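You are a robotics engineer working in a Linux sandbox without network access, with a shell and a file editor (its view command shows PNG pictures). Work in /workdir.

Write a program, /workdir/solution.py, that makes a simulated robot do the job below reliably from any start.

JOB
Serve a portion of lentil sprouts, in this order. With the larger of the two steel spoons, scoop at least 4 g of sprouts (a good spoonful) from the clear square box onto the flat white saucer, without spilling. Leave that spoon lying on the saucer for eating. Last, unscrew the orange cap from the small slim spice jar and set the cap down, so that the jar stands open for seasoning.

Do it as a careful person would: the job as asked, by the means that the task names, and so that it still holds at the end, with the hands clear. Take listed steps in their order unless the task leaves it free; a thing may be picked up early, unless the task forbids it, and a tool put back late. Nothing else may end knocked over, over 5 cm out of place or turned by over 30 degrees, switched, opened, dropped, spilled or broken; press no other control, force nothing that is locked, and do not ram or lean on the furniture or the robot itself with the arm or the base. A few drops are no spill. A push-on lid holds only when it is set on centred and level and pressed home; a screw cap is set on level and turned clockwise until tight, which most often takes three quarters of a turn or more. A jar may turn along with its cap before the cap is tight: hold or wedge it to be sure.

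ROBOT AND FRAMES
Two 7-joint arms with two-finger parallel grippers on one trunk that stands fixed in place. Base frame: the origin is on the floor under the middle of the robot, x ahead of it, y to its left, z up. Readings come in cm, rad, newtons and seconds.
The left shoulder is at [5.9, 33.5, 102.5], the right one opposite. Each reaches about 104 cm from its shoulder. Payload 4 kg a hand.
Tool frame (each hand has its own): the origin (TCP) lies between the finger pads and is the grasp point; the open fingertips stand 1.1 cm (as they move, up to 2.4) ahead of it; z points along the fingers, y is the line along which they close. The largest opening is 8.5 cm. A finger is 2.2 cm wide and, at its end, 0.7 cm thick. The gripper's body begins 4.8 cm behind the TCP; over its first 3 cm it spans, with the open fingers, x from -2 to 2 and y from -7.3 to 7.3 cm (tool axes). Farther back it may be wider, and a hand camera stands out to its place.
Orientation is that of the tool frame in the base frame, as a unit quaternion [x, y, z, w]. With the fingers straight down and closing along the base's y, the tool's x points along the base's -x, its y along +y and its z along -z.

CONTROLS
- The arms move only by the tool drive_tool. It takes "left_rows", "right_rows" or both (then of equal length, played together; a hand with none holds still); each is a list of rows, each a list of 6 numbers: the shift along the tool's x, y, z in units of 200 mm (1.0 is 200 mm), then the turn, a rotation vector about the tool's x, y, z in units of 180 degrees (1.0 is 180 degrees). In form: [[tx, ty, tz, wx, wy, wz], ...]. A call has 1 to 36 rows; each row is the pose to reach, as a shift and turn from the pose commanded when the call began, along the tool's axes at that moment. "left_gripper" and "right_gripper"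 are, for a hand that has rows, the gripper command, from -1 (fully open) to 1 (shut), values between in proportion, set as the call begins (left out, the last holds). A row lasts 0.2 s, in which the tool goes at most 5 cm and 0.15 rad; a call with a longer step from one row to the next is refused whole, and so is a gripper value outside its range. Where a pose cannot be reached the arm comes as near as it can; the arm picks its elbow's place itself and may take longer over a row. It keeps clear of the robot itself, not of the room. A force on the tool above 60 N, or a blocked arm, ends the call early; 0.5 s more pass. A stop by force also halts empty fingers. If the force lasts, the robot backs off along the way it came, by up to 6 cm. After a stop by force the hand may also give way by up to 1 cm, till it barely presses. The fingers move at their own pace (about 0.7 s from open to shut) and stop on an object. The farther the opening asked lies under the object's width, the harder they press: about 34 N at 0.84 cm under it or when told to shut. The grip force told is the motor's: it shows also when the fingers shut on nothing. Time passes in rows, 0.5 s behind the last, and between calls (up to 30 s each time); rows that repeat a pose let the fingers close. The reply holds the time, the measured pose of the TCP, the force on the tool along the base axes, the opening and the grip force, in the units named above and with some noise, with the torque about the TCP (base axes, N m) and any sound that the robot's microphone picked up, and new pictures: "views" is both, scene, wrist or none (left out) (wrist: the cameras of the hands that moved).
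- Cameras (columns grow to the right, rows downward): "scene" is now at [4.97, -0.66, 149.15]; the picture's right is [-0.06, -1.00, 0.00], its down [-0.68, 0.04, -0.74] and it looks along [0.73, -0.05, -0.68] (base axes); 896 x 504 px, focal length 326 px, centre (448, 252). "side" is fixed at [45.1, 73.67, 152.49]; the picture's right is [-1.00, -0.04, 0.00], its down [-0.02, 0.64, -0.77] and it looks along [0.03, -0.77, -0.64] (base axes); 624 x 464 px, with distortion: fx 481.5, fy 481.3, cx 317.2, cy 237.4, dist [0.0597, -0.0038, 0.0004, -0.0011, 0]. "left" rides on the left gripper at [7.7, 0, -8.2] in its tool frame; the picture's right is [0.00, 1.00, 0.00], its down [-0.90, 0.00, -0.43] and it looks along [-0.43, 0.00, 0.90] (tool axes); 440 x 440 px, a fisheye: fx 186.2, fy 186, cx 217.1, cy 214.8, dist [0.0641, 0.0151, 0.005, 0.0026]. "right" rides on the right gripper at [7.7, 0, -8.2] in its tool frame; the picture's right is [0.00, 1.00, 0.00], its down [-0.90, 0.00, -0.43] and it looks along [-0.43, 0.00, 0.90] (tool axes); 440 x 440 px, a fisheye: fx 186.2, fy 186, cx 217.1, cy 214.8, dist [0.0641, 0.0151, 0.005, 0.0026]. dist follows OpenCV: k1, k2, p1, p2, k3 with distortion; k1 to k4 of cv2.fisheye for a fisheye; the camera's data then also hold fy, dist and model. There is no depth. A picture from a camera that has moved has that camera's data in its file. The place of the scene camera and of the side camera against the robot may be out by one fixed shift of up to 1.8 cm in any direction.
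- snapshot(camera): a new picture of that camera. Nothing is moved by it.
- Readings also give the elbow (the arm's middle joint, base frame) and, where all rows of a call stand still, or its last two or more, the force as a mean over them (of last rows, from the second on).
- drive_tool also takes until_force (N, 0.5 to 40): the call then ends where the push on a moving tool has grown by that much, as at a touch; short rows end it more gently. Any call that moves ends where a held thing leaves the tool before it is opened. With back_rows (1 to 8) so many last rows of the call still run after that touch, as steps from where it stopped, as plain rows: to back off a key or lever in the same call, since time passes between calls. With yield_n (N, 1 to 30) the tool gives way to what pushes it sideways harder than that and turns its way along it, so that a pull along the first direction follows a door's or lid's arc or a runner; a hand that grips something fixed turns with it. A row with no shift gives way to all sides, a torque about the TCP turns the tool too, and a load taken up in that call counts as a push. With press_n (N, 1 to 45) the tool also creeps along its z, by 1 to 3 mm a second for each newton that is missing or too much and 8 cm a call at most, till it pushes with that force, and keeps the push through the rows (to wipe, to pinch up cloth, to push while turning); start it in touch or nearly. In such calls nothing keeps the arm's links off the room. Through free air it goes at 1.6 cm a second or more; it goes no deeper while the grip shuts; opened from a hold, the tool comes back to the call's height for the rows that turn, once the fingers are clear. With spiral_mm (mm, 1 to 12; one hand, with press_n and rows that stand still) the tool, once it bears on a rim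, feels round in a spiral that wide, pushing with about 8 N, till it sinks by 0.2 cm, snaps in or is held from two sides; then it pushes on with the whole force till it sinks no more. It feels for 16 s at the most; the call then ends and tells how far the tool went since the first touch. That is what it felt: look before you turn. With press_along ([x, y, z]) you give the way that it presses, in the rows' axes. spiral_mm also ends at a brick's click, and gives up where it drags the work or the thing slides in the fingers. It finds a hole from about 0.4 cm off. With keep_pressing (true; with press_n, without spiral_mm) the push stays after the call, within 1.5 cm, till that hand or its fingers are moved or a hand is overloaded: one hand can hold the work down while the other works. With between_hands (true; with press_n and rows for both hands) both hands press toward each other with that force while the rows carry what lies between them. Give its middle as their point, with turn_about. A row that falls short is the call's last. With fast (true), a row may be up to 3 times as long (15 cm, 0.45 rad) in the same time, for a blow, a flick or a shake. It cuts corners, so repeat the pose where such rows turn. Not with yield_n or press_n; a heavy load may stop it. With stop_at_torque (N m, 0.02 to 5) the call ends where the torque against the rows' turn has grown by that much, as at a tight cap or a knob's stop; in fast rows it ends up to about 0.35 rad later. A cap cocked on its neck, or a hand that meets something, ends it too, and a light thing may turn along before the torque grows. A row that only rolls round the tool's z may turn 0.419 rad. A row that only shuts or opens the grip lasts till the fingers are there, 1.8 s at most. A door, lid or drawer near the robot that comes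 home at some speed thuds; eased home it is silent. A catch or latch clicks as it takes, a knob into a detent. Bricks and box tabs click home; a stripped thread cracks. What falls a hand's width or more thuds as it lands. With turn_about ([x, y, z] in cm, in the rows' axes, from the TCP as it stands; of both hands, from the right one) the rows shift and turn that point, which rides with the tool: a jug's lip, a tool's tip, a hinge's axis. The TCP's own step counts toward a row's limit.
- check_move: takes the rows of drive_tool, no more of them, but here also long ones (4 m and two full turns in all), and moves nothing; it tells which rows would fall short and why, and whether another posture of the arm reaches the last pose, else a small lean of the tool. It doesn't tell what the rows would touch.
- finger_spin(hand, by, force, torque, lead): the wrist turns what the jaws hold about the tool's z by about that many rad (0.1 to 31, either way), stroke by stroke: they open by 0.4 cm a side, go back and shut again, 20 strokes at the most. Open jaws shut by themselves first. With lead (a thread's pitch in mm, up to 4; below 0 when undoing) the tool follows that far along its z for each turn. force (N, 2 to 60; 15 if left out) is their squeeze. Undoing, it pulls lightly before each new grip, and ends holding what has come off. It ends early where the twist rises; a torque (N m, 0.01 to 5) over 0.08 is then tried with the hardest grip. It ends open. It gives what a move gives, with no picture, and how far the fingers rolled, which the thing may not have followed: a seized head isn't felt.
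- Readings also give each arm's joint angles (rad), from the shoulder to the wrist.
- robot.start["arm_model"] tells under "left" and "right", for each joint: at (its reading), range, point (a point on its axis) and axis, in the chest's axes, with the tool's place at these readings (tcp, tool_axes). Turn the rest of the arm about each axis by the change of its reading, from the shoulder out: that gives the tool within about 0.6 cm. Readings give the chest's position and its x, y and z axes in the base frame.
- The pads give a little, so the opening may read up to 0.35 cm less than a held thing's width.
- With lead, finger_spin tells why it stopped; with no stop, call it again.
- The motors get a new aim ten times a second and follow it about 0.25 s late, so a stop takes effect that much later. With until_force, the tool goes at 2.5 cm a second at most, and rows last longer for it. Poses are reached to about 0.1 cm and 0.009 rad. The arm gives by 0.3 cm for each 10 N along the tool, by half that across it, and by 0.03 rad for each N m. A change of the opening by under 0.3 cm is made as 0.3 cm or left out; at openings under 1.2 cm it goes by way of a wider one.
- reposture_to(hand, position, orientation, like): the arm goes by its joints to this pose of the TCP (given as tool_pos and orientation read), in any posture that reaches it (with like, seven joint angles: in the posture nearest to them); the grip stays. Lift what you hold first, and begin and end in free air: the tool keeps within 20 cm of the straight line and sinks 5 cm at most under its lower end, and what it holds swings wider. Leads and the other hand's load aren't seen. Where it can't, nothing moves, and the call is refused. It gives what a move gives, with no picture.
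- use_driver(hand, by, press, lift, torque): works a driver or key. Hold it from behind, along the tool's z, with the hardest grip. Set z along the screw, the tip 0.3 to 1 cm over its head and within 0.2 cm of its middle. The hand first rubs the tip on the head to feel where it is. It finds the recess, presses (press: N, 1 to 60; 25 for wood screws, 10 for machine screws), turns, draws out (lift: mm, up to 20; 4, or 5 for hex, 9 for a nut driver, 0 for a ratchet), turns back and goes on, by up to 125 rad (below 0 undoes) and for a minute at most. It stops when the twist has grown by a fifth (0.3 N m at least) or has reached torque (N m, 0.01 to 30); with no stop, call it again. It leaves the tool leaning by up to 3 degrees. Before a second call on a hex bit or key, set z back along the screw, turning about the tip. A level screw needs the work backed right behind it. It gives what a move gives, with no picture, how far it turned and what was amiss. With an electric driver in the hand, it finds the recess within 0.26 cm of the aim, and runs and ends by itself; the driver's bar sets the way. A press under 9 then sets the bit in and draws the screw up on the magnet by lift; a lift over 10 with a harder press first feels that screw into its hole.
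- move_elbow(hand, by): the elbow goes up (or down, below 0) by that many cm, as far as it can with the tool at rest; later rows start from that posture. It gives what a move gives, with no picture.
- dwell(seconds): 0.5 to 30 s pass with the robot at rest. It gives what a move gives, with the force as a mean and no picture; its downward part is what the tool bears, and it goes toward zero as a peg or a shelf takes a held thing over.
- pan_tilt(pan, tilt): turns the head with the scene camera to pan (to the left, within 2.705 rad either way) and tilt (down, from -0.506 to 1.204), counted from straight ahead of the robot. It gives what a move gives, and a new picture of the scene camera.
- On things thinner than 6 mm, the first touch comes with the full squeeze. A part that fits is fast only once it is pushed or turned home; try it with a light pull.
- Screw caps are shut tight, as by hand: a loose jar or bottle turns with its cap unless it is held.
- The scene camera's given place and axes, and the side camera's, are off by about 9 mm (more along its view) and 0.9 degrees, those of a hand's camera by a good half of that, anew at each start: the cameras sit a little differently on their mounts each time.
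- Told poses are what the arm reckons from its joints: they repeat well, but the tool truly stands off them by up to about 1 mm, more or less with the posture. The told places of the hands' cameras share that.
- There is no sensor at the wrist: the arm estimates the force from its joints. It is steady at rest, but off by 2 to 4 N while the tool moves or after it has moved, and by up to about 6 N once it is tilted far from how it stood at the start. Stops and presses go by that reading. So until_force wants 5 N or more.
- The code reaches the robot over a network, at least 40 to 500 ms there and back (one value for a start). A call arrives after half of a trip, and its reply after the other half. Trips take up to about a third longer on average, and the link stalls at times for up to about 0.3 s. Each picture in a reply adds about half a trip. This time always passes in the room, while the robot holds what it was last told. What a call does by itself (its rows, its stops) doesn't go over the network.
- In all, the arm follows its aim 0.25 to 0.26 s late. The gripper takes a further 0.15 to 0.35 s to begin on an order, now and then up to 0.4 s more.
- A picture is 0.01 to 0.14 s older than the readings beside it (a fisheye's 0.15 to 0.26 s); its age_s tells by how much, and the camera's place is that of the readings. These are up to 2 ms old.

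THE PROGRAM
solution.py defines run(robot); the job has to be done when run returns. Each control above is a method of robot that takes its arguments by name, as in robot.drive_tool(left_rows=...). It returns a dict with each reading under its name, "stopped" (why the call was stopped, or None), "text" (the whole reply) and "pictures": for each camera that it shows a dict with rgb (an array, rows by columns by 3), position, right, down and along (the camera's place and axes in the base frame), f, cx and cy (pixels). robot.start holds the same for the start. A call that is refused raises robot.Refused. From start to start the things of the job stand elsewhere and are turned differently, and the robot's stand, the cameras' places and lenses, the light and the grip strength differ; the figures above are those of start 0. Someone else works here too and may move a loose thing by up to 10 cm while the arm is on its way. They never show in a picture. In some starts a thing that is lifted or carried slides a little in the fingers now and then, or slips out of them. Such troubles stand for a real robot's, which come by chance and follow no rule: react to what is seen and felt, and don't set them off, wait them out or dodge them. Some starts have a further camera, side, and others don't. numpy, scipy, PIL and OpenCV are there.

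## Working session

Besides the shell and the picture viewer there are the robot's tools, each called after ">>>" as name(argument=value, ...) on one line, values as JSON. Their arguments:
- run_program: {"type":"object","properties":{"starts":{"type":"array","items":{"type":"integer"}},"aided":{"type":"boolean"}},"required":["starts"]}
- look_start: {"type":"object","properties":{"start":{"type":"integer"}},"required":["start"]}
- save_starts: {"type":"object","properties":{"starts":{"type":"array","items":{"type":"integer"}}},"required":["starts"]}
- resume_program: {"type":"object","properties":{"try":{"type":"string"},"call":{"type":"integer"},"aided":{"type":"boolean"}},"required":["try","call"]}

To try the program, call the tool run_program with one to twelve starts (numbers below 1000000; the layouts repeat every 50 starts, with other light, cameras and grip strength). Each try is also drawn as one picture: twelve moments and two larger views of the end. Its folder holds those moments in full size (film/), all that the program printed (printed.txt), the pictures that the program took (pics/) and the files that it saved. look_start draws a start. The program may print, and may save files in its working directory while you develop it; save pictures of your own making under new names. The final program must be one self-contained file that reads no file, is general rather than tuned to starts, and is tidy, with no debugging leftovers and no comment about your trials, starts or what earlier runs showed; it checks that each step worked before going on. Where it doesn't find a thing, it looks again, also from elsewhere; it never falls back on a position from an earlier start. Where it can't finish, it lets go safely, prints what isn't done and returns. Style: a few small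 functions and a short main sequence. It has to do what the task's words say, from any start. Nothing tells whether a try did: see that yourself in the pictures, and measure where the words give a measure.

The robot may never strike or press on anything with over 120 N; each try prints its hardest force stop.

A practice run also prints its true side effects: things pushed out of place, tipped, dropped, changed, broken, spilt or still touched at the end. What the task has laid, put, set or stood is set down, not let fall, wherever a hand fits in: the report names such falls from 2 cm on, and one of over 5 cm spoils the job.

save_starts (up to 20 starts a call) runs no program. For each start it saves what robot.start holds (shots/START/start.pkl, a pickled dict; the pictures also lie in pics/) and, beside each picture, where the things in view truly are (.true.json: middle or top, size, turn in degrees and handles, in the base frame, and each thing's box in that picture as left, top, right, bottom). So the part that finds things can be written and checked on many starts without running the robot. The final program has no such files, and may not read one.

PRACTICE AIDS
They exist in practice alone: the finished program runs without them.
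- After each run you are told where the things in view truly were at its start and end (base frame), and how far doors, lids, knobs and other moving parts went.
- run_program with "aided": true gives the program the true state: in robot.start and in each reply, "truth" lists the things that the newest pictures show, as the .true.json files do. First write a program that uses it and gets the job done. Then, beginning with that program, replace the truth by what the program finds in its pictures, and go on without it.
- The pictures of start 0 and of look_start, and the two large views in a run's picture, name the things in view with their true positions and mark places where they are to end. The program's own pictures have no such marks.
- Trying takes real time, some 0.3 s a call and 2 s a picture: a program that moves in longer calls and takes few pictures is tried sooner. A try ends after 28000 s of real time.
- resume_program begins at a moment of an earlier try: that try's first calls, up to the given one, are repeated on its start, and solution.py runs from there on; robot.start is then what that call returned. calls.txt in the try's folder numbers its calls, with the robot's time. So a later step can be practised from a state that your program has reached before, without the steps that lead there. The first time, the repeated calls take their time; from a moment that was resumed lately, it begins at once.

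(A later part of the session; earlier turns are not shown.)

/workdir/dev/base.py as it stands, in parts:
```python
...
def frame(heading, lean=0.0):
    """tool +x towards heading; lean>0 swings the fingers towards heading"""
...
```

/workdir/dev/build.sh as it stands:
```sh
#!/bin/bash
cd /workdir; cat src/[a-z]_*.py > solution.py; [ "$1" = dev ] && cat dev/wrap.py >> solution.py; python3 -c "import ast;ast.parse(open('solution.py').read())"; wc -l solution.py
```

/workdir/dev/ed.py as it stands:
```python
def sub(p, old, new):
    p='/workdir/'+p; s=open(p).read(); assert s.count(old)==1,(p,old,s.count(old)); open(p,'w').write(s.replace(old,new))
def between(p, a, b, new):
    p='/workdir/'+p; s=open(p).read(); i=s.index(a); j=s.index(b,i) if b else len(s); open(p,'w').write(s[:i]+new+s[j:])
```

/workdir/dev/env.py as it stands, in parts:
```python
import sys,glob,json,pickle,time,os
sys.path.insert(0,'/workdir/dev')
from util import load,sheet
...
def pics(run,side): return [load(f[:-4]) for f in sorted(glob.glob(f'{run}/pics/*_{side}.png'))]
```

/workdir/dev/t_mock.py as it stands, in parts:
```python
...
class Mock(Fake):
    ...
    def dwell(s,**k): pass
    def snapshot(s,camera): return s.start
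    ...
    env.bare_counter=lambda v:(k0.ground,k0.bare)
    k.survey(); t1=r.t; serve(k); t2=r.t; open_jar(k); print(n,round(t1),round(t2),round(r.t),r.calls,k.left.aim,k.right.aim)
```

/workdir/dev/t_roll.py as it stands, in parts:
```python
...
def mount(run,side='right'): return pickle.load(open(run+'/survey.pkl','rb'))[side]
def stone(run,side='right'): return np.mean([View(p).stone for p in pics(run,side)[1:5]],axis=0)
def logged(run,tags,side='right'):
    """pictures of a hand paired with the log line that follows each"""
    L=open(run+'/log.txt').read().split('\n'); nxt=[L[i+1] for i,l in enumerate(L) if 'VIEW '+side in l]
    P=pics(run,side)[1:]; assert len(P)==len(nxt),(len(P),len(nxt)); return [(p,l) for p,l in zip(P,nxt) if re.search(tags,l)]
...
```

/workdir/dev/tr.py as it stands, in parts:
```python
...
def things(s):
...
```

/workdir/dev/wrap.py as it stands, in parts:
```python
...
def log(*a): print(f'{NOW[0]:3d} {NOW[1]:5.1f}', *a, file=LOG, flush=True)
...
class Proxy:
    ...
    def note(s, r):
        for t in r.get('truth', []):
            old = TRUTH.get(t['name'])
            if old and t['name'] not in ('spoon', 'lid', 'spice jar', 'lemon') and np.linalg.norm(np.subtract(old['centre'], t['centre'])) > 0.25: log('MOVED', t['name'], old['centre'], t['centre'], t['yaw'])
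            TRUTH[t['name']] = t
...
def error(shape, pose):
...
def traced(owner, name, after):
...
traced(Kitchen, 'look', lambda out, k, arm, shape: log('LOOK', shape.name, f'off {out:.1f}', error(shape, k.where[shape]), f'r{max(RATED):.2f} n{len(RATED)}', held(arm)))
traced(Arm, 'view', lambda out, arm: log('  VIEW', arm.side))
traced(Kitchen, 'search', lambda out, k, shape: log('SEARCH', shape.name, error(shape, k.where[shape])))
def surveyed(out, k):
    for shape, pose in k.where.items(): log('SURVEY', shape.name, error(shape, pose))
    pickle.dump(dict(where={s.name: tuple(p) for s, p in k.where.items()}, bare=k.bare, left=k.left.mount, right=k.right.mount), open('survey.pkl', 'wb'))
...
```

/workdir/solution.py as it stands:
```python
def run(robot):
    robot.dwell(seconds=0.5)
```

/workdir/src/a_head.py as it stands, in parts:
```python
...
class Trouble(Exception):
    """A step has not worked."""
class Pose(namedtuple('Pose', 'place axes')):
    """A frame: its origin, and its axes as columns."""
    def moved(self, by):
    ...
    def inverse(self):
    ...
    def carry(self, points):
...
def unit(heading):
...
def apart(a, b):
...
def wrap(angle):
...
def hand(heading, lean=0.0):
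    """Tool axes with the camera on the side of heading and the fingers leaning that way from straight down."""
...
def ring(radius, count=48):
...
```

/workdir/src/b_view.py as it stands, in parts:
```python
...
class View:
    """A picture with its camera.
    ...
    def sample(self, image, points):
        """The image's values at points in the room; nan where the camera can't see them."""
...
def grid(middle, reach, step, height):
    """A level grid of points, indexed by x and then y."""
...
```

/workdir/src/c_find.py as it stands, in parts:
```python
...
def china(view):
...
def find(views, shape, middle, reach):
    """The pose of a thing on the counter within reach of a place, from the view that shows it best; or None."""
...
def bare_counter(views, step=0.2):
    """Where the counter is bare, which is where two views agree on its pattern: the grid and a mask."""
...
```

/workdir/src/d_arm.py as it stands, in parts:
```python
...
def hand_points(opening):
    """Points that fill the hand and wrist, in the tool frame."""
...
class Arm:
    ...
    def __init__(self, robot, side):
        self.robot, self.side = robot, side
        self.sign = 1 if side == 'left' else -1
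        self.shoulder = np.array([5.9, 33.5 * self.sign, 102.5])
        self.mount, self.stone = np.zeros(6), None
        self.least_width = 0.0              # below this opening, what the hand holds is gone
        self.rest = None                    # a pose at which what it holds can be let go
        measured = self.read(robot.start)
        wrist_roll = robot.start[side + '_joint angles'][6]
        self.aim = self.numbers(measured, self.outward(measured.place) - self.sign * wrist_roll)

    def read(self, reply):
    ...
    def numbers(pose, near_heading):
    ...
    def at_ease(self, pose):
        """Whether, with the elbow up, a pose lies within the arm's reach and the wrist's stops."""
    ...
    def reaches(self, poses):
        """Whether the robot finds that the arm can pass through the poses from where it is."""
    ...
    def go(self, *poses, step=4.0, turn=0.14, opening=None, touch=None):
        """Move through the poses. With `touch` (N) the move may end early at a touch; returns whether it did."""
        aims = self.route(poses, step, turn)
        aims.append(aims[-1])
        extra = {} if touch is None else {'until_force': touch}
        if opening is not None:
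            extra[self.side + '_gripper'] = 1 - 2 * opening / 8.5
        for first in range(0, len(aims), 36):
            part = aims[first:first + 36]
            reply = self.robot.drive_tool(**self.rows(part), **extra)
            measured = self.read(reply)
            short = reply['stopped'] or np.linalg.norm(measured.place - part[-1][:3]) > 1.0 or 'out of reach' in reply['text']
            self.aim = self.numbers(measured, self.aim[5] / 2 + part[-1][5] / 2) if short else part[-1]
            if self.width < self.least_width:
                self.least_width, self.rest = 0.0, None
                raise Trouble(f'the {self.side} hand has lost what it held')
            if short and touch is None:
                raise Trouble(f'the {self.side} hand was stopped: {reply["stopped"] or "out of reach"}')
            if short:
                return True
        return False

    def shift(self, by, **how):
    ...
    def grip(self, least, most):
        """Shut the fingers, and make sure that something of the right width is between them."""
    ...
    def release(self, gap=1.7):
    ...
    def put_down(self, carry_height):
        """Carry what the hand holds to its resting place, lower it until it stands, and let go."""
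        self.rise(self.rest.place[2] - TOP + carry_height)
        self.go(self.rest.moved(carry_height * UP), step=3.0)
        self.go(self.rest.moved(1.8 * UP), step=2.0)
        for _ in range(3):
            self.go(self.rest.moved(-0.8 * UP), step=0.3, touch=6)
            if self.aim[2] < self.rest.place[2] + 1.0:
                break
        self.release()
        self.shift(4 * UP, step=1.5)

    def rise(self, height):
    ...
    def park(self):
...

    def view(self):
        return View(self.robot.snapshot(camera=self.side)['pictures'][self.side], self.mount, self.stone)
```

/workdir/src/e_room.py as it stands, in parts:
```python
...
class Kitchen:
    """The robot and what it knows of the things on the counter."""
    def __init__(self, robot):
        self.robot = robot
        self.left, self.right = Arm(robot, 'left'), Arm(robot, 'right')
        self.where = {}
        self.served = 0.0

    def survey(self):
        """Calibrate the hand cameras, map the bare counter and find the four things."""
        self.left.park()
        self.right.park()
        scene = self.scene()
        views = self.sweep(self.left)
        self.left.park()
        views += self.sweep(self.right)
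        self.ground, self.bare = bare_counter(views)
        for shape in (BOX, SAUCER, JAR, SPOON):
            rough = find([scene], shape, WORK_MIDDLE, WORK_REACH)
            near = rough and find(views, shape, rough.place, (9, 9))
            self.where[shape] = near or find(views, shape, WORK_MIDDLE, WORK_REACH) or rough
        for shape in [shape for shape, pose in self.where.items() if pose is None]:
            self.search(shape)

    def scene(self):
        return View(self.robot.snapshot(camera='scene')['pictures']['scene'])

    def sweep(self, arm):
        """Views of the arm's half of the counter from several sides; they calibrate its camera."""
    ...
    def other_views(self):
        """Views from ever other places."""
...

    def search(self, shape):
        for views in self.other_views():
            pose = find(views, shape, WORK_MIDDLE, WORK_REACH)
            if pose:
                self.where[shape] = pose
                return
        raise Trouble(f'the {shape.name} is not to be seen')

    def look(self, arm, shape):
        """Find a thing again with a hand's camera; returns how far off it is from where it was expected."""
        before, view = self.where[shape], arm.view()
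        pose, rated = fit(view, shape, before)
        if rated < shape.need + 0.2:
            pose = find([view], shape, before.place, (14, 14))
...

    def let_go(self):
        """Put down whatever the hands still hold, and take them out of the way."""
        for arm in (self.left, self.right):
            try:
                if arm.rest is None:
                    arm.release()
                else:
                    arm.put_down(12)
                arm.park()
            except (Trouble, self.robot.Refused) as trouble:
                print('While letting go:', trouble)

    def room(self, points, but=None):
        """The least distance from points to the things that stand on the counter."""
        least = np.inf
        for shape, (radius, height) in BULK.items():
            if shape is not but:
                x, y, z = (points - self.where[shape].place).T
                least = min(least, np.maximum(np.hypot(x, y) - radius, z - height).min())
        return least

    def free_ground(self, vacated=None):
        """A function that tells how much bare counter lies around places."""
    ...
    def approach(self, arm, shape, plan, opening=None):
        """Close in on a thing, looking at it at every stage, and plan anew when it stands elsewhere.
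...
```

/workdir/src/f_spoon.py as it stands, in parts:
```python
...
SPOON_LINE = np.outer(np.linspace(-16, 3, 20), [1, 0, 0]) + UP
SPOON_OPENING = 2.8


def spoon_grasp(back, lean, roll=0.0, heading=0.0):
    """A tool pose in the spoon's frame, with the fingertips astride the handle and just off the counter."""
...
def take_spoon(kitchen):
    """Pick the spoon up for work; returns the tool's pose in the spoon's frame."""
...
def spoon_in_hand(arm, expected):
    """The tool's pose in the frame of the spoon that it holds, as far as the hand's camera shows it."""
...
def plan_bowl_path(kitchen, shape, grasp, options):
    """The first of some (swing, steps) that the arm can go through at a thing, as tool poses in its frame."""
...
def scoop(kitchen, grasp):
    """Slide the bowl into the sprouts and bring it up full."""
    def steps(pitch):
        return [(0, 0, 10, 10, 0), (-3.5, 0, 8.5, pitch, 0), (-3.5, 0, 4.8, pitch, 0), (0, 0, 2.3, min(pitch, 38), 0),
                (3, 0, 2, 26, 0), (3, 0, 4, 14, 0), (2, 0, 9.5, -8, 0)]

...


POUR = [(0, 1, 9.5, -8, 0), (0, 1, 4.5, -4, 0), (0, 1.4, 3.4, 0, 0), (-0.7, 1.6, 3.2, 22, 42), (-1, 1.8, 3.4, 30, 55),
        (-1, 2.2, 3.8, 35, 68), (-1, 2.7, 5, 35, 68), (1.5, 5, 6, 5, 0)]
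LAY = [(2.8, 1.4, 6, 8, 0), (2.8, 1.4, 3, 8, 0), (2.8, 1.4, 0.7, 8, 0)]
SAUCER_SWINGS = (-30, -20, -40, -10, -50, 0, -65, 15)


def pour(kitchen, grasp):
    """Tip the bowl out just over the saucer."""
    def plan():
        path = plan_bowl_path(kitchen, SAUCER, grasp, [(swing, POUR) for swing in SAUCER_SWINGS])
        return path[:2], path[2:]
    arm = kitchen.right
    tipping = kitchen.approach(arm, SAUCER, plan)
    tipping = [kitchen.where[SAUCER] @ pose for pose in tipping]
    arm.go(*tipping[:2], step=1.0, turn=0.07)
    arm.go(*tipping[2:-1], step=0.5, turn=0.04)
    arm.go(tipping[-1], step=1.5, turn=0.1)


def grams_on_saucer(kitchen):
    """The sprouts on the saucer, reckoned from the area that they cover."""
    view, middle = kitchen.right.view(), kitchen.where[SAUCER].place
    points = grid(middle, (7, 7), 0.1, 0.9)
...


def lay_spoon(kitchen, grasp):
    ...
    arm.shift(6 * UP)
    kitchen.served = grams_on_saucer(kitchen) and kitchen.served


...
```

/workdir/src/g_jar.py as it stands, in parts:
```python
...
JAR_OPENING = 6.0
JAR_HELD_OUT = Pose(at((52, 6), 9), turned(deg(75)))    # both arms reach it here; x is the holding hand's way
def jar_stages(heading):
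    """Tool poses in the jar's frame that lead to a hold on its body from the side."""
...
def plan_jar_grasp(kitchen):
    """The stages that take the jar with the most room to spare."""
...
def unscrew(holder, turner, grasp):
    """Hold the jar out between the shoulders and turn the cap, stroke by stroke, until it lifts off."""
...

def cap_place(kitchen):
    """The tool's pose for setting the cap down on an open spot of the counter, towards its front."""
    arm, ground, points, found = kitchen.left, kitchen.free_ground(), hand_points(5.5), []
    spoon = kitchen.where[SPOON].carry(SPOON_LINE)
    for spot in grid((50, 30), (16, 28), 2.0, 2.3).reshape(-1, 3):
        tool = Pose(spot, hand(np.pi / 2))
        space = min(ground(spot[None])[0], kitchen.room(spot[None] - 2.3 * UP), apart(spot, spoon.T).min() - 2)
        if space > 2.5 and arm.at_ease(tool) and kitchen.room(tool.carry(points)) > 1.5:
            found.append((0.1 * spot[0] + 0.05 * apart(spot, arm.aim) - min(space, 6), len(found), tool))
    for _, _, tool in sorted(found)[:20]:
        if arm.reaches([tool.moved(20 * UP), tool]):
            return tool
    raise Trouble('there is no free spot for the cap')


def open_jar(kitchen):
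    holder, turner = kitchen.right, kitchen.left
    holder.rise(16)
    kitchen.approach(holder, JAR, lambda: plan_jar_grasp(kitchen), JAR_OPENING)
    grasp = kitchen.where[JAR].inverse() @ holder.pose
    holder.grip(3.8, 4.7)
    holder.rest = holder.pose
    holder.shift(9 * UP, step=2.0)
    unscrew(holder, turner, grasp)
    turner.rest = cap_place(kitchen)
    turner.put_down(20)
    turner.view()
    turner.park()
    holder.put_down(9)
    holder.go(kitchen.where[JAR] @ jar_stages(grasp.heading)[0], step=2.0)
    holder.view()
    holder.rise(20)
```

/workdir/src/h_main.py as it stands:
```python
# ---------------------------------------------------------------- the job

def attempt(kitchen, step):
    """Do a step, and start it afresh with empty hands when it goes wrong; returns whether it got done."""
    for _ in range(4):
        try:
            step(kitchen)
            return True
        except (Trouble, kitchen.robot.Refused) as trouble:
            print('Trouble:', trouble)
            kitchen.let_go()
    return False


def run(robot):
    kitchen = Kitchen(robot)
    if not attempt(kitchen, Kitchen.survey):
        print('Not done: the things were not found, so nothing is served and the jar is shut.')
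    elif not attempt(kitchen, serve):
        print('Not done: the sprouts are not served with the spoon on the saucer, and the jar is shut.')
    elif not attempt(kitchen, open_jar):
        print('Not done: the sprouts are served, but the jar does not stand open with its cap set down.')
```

View /tmp/a.png

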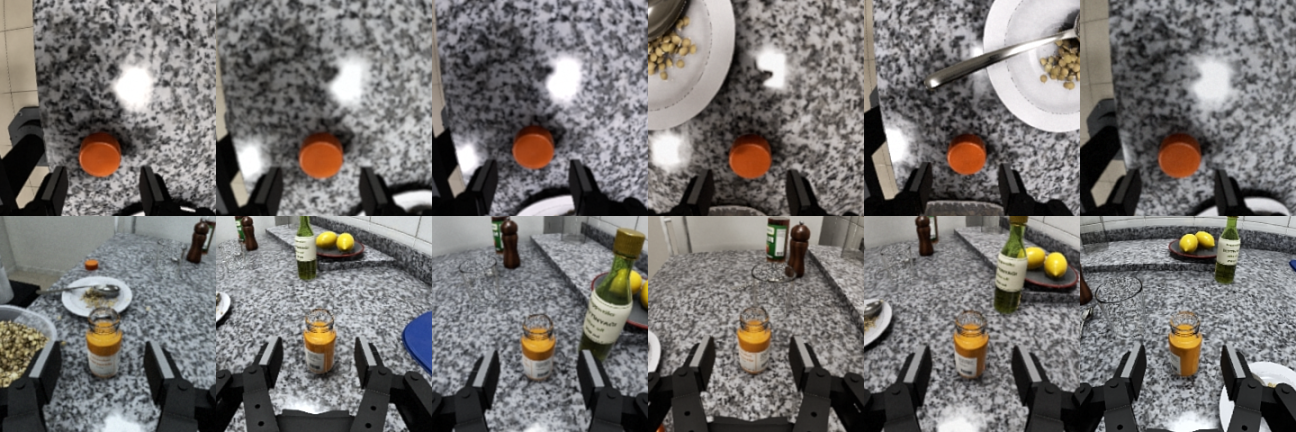

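```bash
cd /workdir && python3 - <<'E'
import sys; sys.path.insert(0,'dev')
from ed import *
# ---- arm
sub('src/d_arm.py','''                self.least_width, self.rest = 0.0, None
                raise''','''                self.least_width = 0.0
                raise''')
sub('src/d_arm.py','''        self.go(self.rest.moved(1.8 * UP), step=2.0)
        for _ in range(3):
            self.go(self.rest.moved(-0.8 * UP), step=0.3, touch=6)
''','''        self.go(self.rest.moved(min(carry_height, 5) * UP), step=2.0)
        for _ in range(4):
            self.go(self.rest.moved(-0.8 * UP), step=0.35, touch=6)
''')
sub('src/d_arm.py','''    def view(self):
        return View(self.robot.snapshot(camera=self.side)['pictures'][self.side], self.mount, self.stone)
''','''    def let_go(self):
        """Put down whatever the hand still holds, and take it out of the way."""
        self.aim = self.numbers(self.read(self.robot.dwell(seconds=1.0)), self.aim[5])
        self.least_width = 0.0
        if self.rest is not None and self.width > 0.15:
            self.put_down(12)
        else:
            self.release()
        self.park()

    def view(self):
        return View(self.robot.snapshot(camera=self.side)['pictures'][self.side], self.mount, self.stone)

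    def confirm(self, what, tint, place):
        """Make sure that the hand's camera shows a thing's tint where the thing has been put."""
        view = self.view()
        if not np.nanmean(view.sample(tint(view), place + ring(0.8, 8))) > 0.4:
            raise Trouble(f'the {what} is not seen where it was put')
''')
# ---- room
between('src/e_room.py','    def let_go','    def room(','')
between('src/e_room.py','        self.served = 0.0','    def scene','''        self.served = 0.0                   # grams on the saucer
        self.cap_is_off = False

    def survey(self, shapes):
        """Calibrate the hand cameras, map the bare counter and find things."""
        self.left.park()
        self.right.park()
        scene = self.scene()
        views = self.sweep(self.left)
        self.left.park()
        views += self.sweep(self.right)
        self.ground, self.bare = bare_counter(views)
        for shape in shapes:
            rough = find([scene], shape, WORK_MIDDLE, WORK_REACH)
            near = rough and find(views, shape, rough.place, (9, 9))
            self.where[shape] = near or find(views, shape, WORK_MIDDLE, WORK_REACH) or rough or self.search(shape)

''')
between('src/e_room.py','    def search(','    def look(','''    def search(self, shape):
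        for views in self.other_views():
            pose = find(views, shape, WORK_MIDDLE, WORK_REACH)
            if pose:
                return pose
        raise Trouble(f'the {shape.name} is not to be seen')

''')
sub('src/e_room.py','''                    self.search(shape)
''','''                    self.where[shape] = self.search(shape)
''')
# ---- spoon
sub('src/f_spoon.py','''    """Slide the bowl into the sprouts and bring it up full."""''','''    """Slide the bowl into the sprouts, bring it up full, and rock it so that loose ones fall back."""''')
sub('src/f_spoon.py','''(3, 0, 4, 14, 0), (2, 0, 9.5, -8, 0)]''','''(3, 0, 4, 14, 0), (2, 0, 7.5, 0, 0),
                (2, 0, 7.5, 3, 12), (2, 0, 7.5, 3, -12), (2, 0, 9.8, -10, 0)]''')
between('src/f_spoon.py','POUR =','SAUCER_SWINGS','''POUR = [(0, 0, 9.8, -10, 0), (0, 0, 4.8, -4, 0), (0, 0.7, 3.6, 0, 0), (-0.7, 0.9, 3.3, 22, 42), (-1, 1.1, 3.5, 30, 55),
        (-1, 1.5, 3.9, 35, 70), (-1, 2, 5, 35, 70), (1.5, 4.5, 6, 5, 0)]
LAY = [(2.7, 2, 6, 8, 0), (2.7, 2, 4, 8, 0), (2.7, 2, 0.9, 8, 0)]
''')
between('src/f_spoon.py','def pour(','def grams_on','''def pour(kitchen, grasp):
    """Tip the bowl out just over the saucer; returns the grasp as it is seen now, for the spoon may slide."""
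    def plan():
        path = plan_bowl_path(kitchen, SAUCER, grasp, [(swing, POUR) for swing in SAUCER_SWINGS])
        return path[:2], path[2:]
    arm = kitchen.right
    tipping = kitchen.approach(arm, SAUCER, plan)
    seen = spoon_in_hand(arm, grasp)
    tipping = [kitchen.where[SAUCER] @ pose @ grasp.inverse() @ seen for pose in tipping]
    arm.go(*tipping[:2], step=1.0, turn=0.07)
    arm.go(*tipping[2:-1], step=0.5, turn=0.04)
    arm.go(tipping[-1], step=1.5, turn=0.1)
    return seen


''')
between('src/f_spoon.py','    kitchen.served = grams_on_saucer(kitchen) and',None,'''    arm.confirm('spoon', lambda view: 1 - china(view), kitchen.where[SPOON].place + UP)


def serve(kitchen):
    """Put a portion on the saucer and lay the spoon beside it."""
    kitchen.survey((BOX, SAUCER, JAR, SPOON))
    if kitchen.served >= PORTION and apart(kitchen.where[SPOON].carry(SPOON_LINE)[10], kitchen.where[SAUCER].place) < 6:
        return
    grasp = take_spoon(kitchen)
    for spoonful in itertools.count():
        if kitchen.served >= PORTION:
            break
        if spoonful == 4:
            raise Trouble('too few sprouts reach the saucer')
        scoop(kitchen, grasp)
        grasp = pour(kitchen, grasp)
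        kitchen.served = grams_on_saucer(kitchen)
        kitchen.right.rise(14)
    lay_spoon(kitchen, grasp)


''')
sub('src/f_spoon.py','SPOON_OPENING = 2.8\n','''SPOON_OPENING = 2.8
PORTION = 4.8                   # grams, with a margin over the 4 that are asked for
GRAMS_PER_CM2 = 0.5             # of sprouts that lie thinly spread; a heap weighs more
''')
# ---- jar
between('src/g_jar.py','def cap_place',None,'''def cap_place(kitchen):
    """The tool's pose for setting the cap down on an open spot of the counter, clear of the hand with the jar."""
    arm, holder, ground, points, found = kitchen.left, kitchen.right, kitchen.free_ground(), hand_points(6.0), []
    taken = np.vstack([kitchen.where[SPOON].carry(SPOON_LINE), holder.rest.carry(points)])
    for spot in grid((48, 30), (14, 22), 2.0, 0.0).reshape(-1, 3):
        tool = Pose(spot + 2.3 * UP, hand(np.pi / 2))
        space = min(ground(spot[None])[0], kitchen.room(spot[None]), np.linalg.norm(taken - spot, axis=1).min() - 3)
        if space > 2.5 and apart(spot, holder.aim) > 15 and arm.at_ease(tool) and kitchen.room(tool.carry(points)) > 1.5:
            found.append((0.1 * spot[0] + 0.05 * apart(spot, arm.aim) - min(space, 6), len(found), tool))
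    for _, _, tool in sorted(found)[:20]:
        if arm.reaches([tool.moved(20 * UP), tool]):
            return tool
    raise Trouble('there is no free spot for the cap')


def take_jar(kitchen):
    """Pick the jar up with the right hand; returns the tool's pose in the jar's frame."""
    arm = kitchen.right
    arm.rise(16)
    kitchen.approach(arm, JAR, lambda: plan_jar_grasp(kitchen), JAR_OPENING)
    arm.grip(3.9, 4.7)
    arm.rest = arm.pose
    arm.shift(9 * UP, step=2.0)
    return kitchen.where[JAR].inverse() @ arm.rest


def open_jar(kitchen):
    """Unscrew the cap, set it down and stand the jar back in its place."""
    holder, turner = kitchen.right, kitchen.left
    if kitchen.cap_is_off:
        raise Trouble('the cap is off, but cap and jar were not both seen to be set down')
    grasp = take_jar(kitchen)
    spot = cap_place(kitchen)
    unscrew(holder, turner, grasp)
    kitchen.cap_is_off, turner.rest = True, spot
    turner.put_down(22)
    turner.confirm('cap', orange, at(spot.place, 1.8))
    turner.park()
    holder.put_down(9)
    holder.go(kitchen.where[JAR] @ jar_stages(grasp.heading)[0], step=2.0)
    holder.confirm('jar', orange, at(kitchen.where[JAR].place, 6.3))
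    holder.rise(20)


''')
sub('src/g_jar.py','apart(spot, holder.aim) > 15','apart(spot, JAR_HELD_OUT.place) > 15')
open('src/h_main.py','w').write('''# ---------------------------------------------------------------- the job

def attempt(kitchen, step):
    """Do a step, and start it afresh with empty hands when it goes wrong; returns whether it got done."""
    for _ in range(5):
        try:
            step(kitchen)
            return True
        except (Trouble, kitchen.robot.Refused) as trouble:
            print('Trouble:', trouble)
        try:
            kitchen.left.let_go()
            kitchen.right.let_go()
        except (Trouble, kitchen.robot.Refused) as trouble:
            print('The hands cannot be cleared:', trouble)
            break
    return False


def run(robot):
    kitchen = Kitchen(robot)
    if not attempt(kitchen, serve):
        print('Not done: the sprouts are not served with the spoon on the saucer, and the jar is shut.')
    elif not attempt(kitchen, open_jar):
        print('Not done: the sprouts are served, but the jar does not stand open with its cap set down.')
''')
sub('dev/wrap.py',"log('SEARCH', shape.name, error(shape, k.where[shape]))","log('SEARCH', shape.name, error(shape, out))")
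sub('dev/wrap.py',"def surveyed(out, k):","def surveyed(out, k, shapes):")
sub('dev/wrap.py',"traced(Arm, 'view',","traced(Arm, 'confirm', lambda out, arm, what, *a: log('CONFIRM', what))\ntraced(Arm, 'view',")
sub('dev/t_mock.py',"k.survey(); t1=r.t;","Arm.confirm=lambda *a:0; t1=r.t;")
E
dev/build.sh dev; cd dev; python3 t_mock.py 0 3 13 23 6 7 2>&1 | tail -8 | cut -c1-150
cat > /tmp/s.py <<'E'
import sys; sys.path.insert(0,'/workdir/dev')
from t_roll import *
for n in (28,5,2,7,8,23,1,6):
    run=f'/workdir/runs/017_start{n}'; T=open(run+'/log.txt').read(); E=eval(T[T.index('END')+3:])
    def m(p,side,tint,place): v=View(p,mount(run,side),stone(run,side)); return np.nanmean(v.sample(tint(v),place+ring(.8,8))).round(2)
    c,y,_=E['spoon']
    print(n,m(pics(run,'left')[-1],'left',orange,at(E['lid'][0],1.8)),[m(pics(run,'right')[-1],'right',orange,at(E['spice jar'][0],h)) for h in (5,5.7,6.3,7)],m(logged(run,'GRAMS')[-1][0],'right',lambda v:1-china(v),at(c+6.5*unit(deg(y)),1.9)))
E
python3 /tmp/s.py | sed 's/np.float[0-9]*//g'
```

```text
970 solution.py
0 0 89 168 73 [ 30.   50.  114.   -0.    0.   -0.9] [ 71.55  -7.81 110.     1.18  -0.43   1.22]
3 0 114 193 84 [ 30.   50.  114.   -0.    0.   -0.9] [ 75.29  -7.82 110.     1.09  -0.63   1.05]
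13 0 114 193 84 [ 30.   50.  114.   -0.    0.   -0.9] [ 62.36  10.02 110.     1.25  -0.09   1.5 ]
23 0 112 195 84 [ 30.   50.  114.   -0.    0.   -0.9] [ 53.01  33.61 110.     0.06  -1.26   0.05]
6 0 113 194 84 [ 30.   50.  114.   -0.    0.   -0.9] [ 59.62  29.37 110.     1.25   0.16   1.7 ]
7 0 95 175 73 [ 30.   50.  114.   -0.    0.   -0.9] [ 65.43  23.51 110.     1.26  -0.06   1.52]
28 1.45 [(0.99), (0.94), (0.95), (0.96)] 0.7
5 1.39 [(0.94), (0.86), (0.81), (0.8)] 0.69
2 1.48 [(0.97), (0.93), (0.94), (0.91)] 0.97
7 1.48 [(0.9), (0.84), (0.8), (0.85)] 0.84
8 1.49 [(0.96), (0.93), (0.94), (0.94)] 0.64
23 1.45 [(0.95), (0.89), (0.86), (0.88)] 0.78
1 1.5 [(0.99), (0.98), (0.99), (0.96)] 0.77
6 1.46 [(0.9), (0.87), (0.87), (0.91)] 0.58
```

```bash
cd /workdir && sed -i 's/9\.8, -10, 0/10.3, -10, 0/' src/f_spoon.py && sed -i 's/ring(0.8, 8))) > 0.4/ring(0.8, 8))) > 0.3/' src/d_arm.py && dev/build.sh dev && cat > dev/rep.sh <<'E'
#!/bin/bash
# short digest of a batch
for d in /workdir/runs/$1_*; do echo -n "${d#*start}: A"; grep GRAMS $d/log.txt | awk '{printf " %s", $6}'; echo -n " held"; grep 'held \[' $d/log.txt | sed 's/.*held//; s/  */ /g' | sed -n '$p' | tr -d '\n'; echo -n " nudge:"; grep -E 'LOOK.* off ([3-9]|[1-9][0-9]|inf)' $d/log.txt | awk '{printf " %s", $4}'; echo -n " | "; grep -c -e SEARCH $d/log.txt | tr -d '\n'; grep MOVED $d/log.txt | awk '{print $4}' | sort -u | tr '\n' ' '; grep 'PLAN jar' $d/log.txt | tail -1 | cut -c15- | tr -d '\n'; echo " minr $(grep LOOK $d/log.txt | grep -o ' r[0-9.-]* n' | tr -d ' rn' | sort -n | head -1)"; done
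E
chmod +x dev/rep.sh
```

```text
970 solution.py
```

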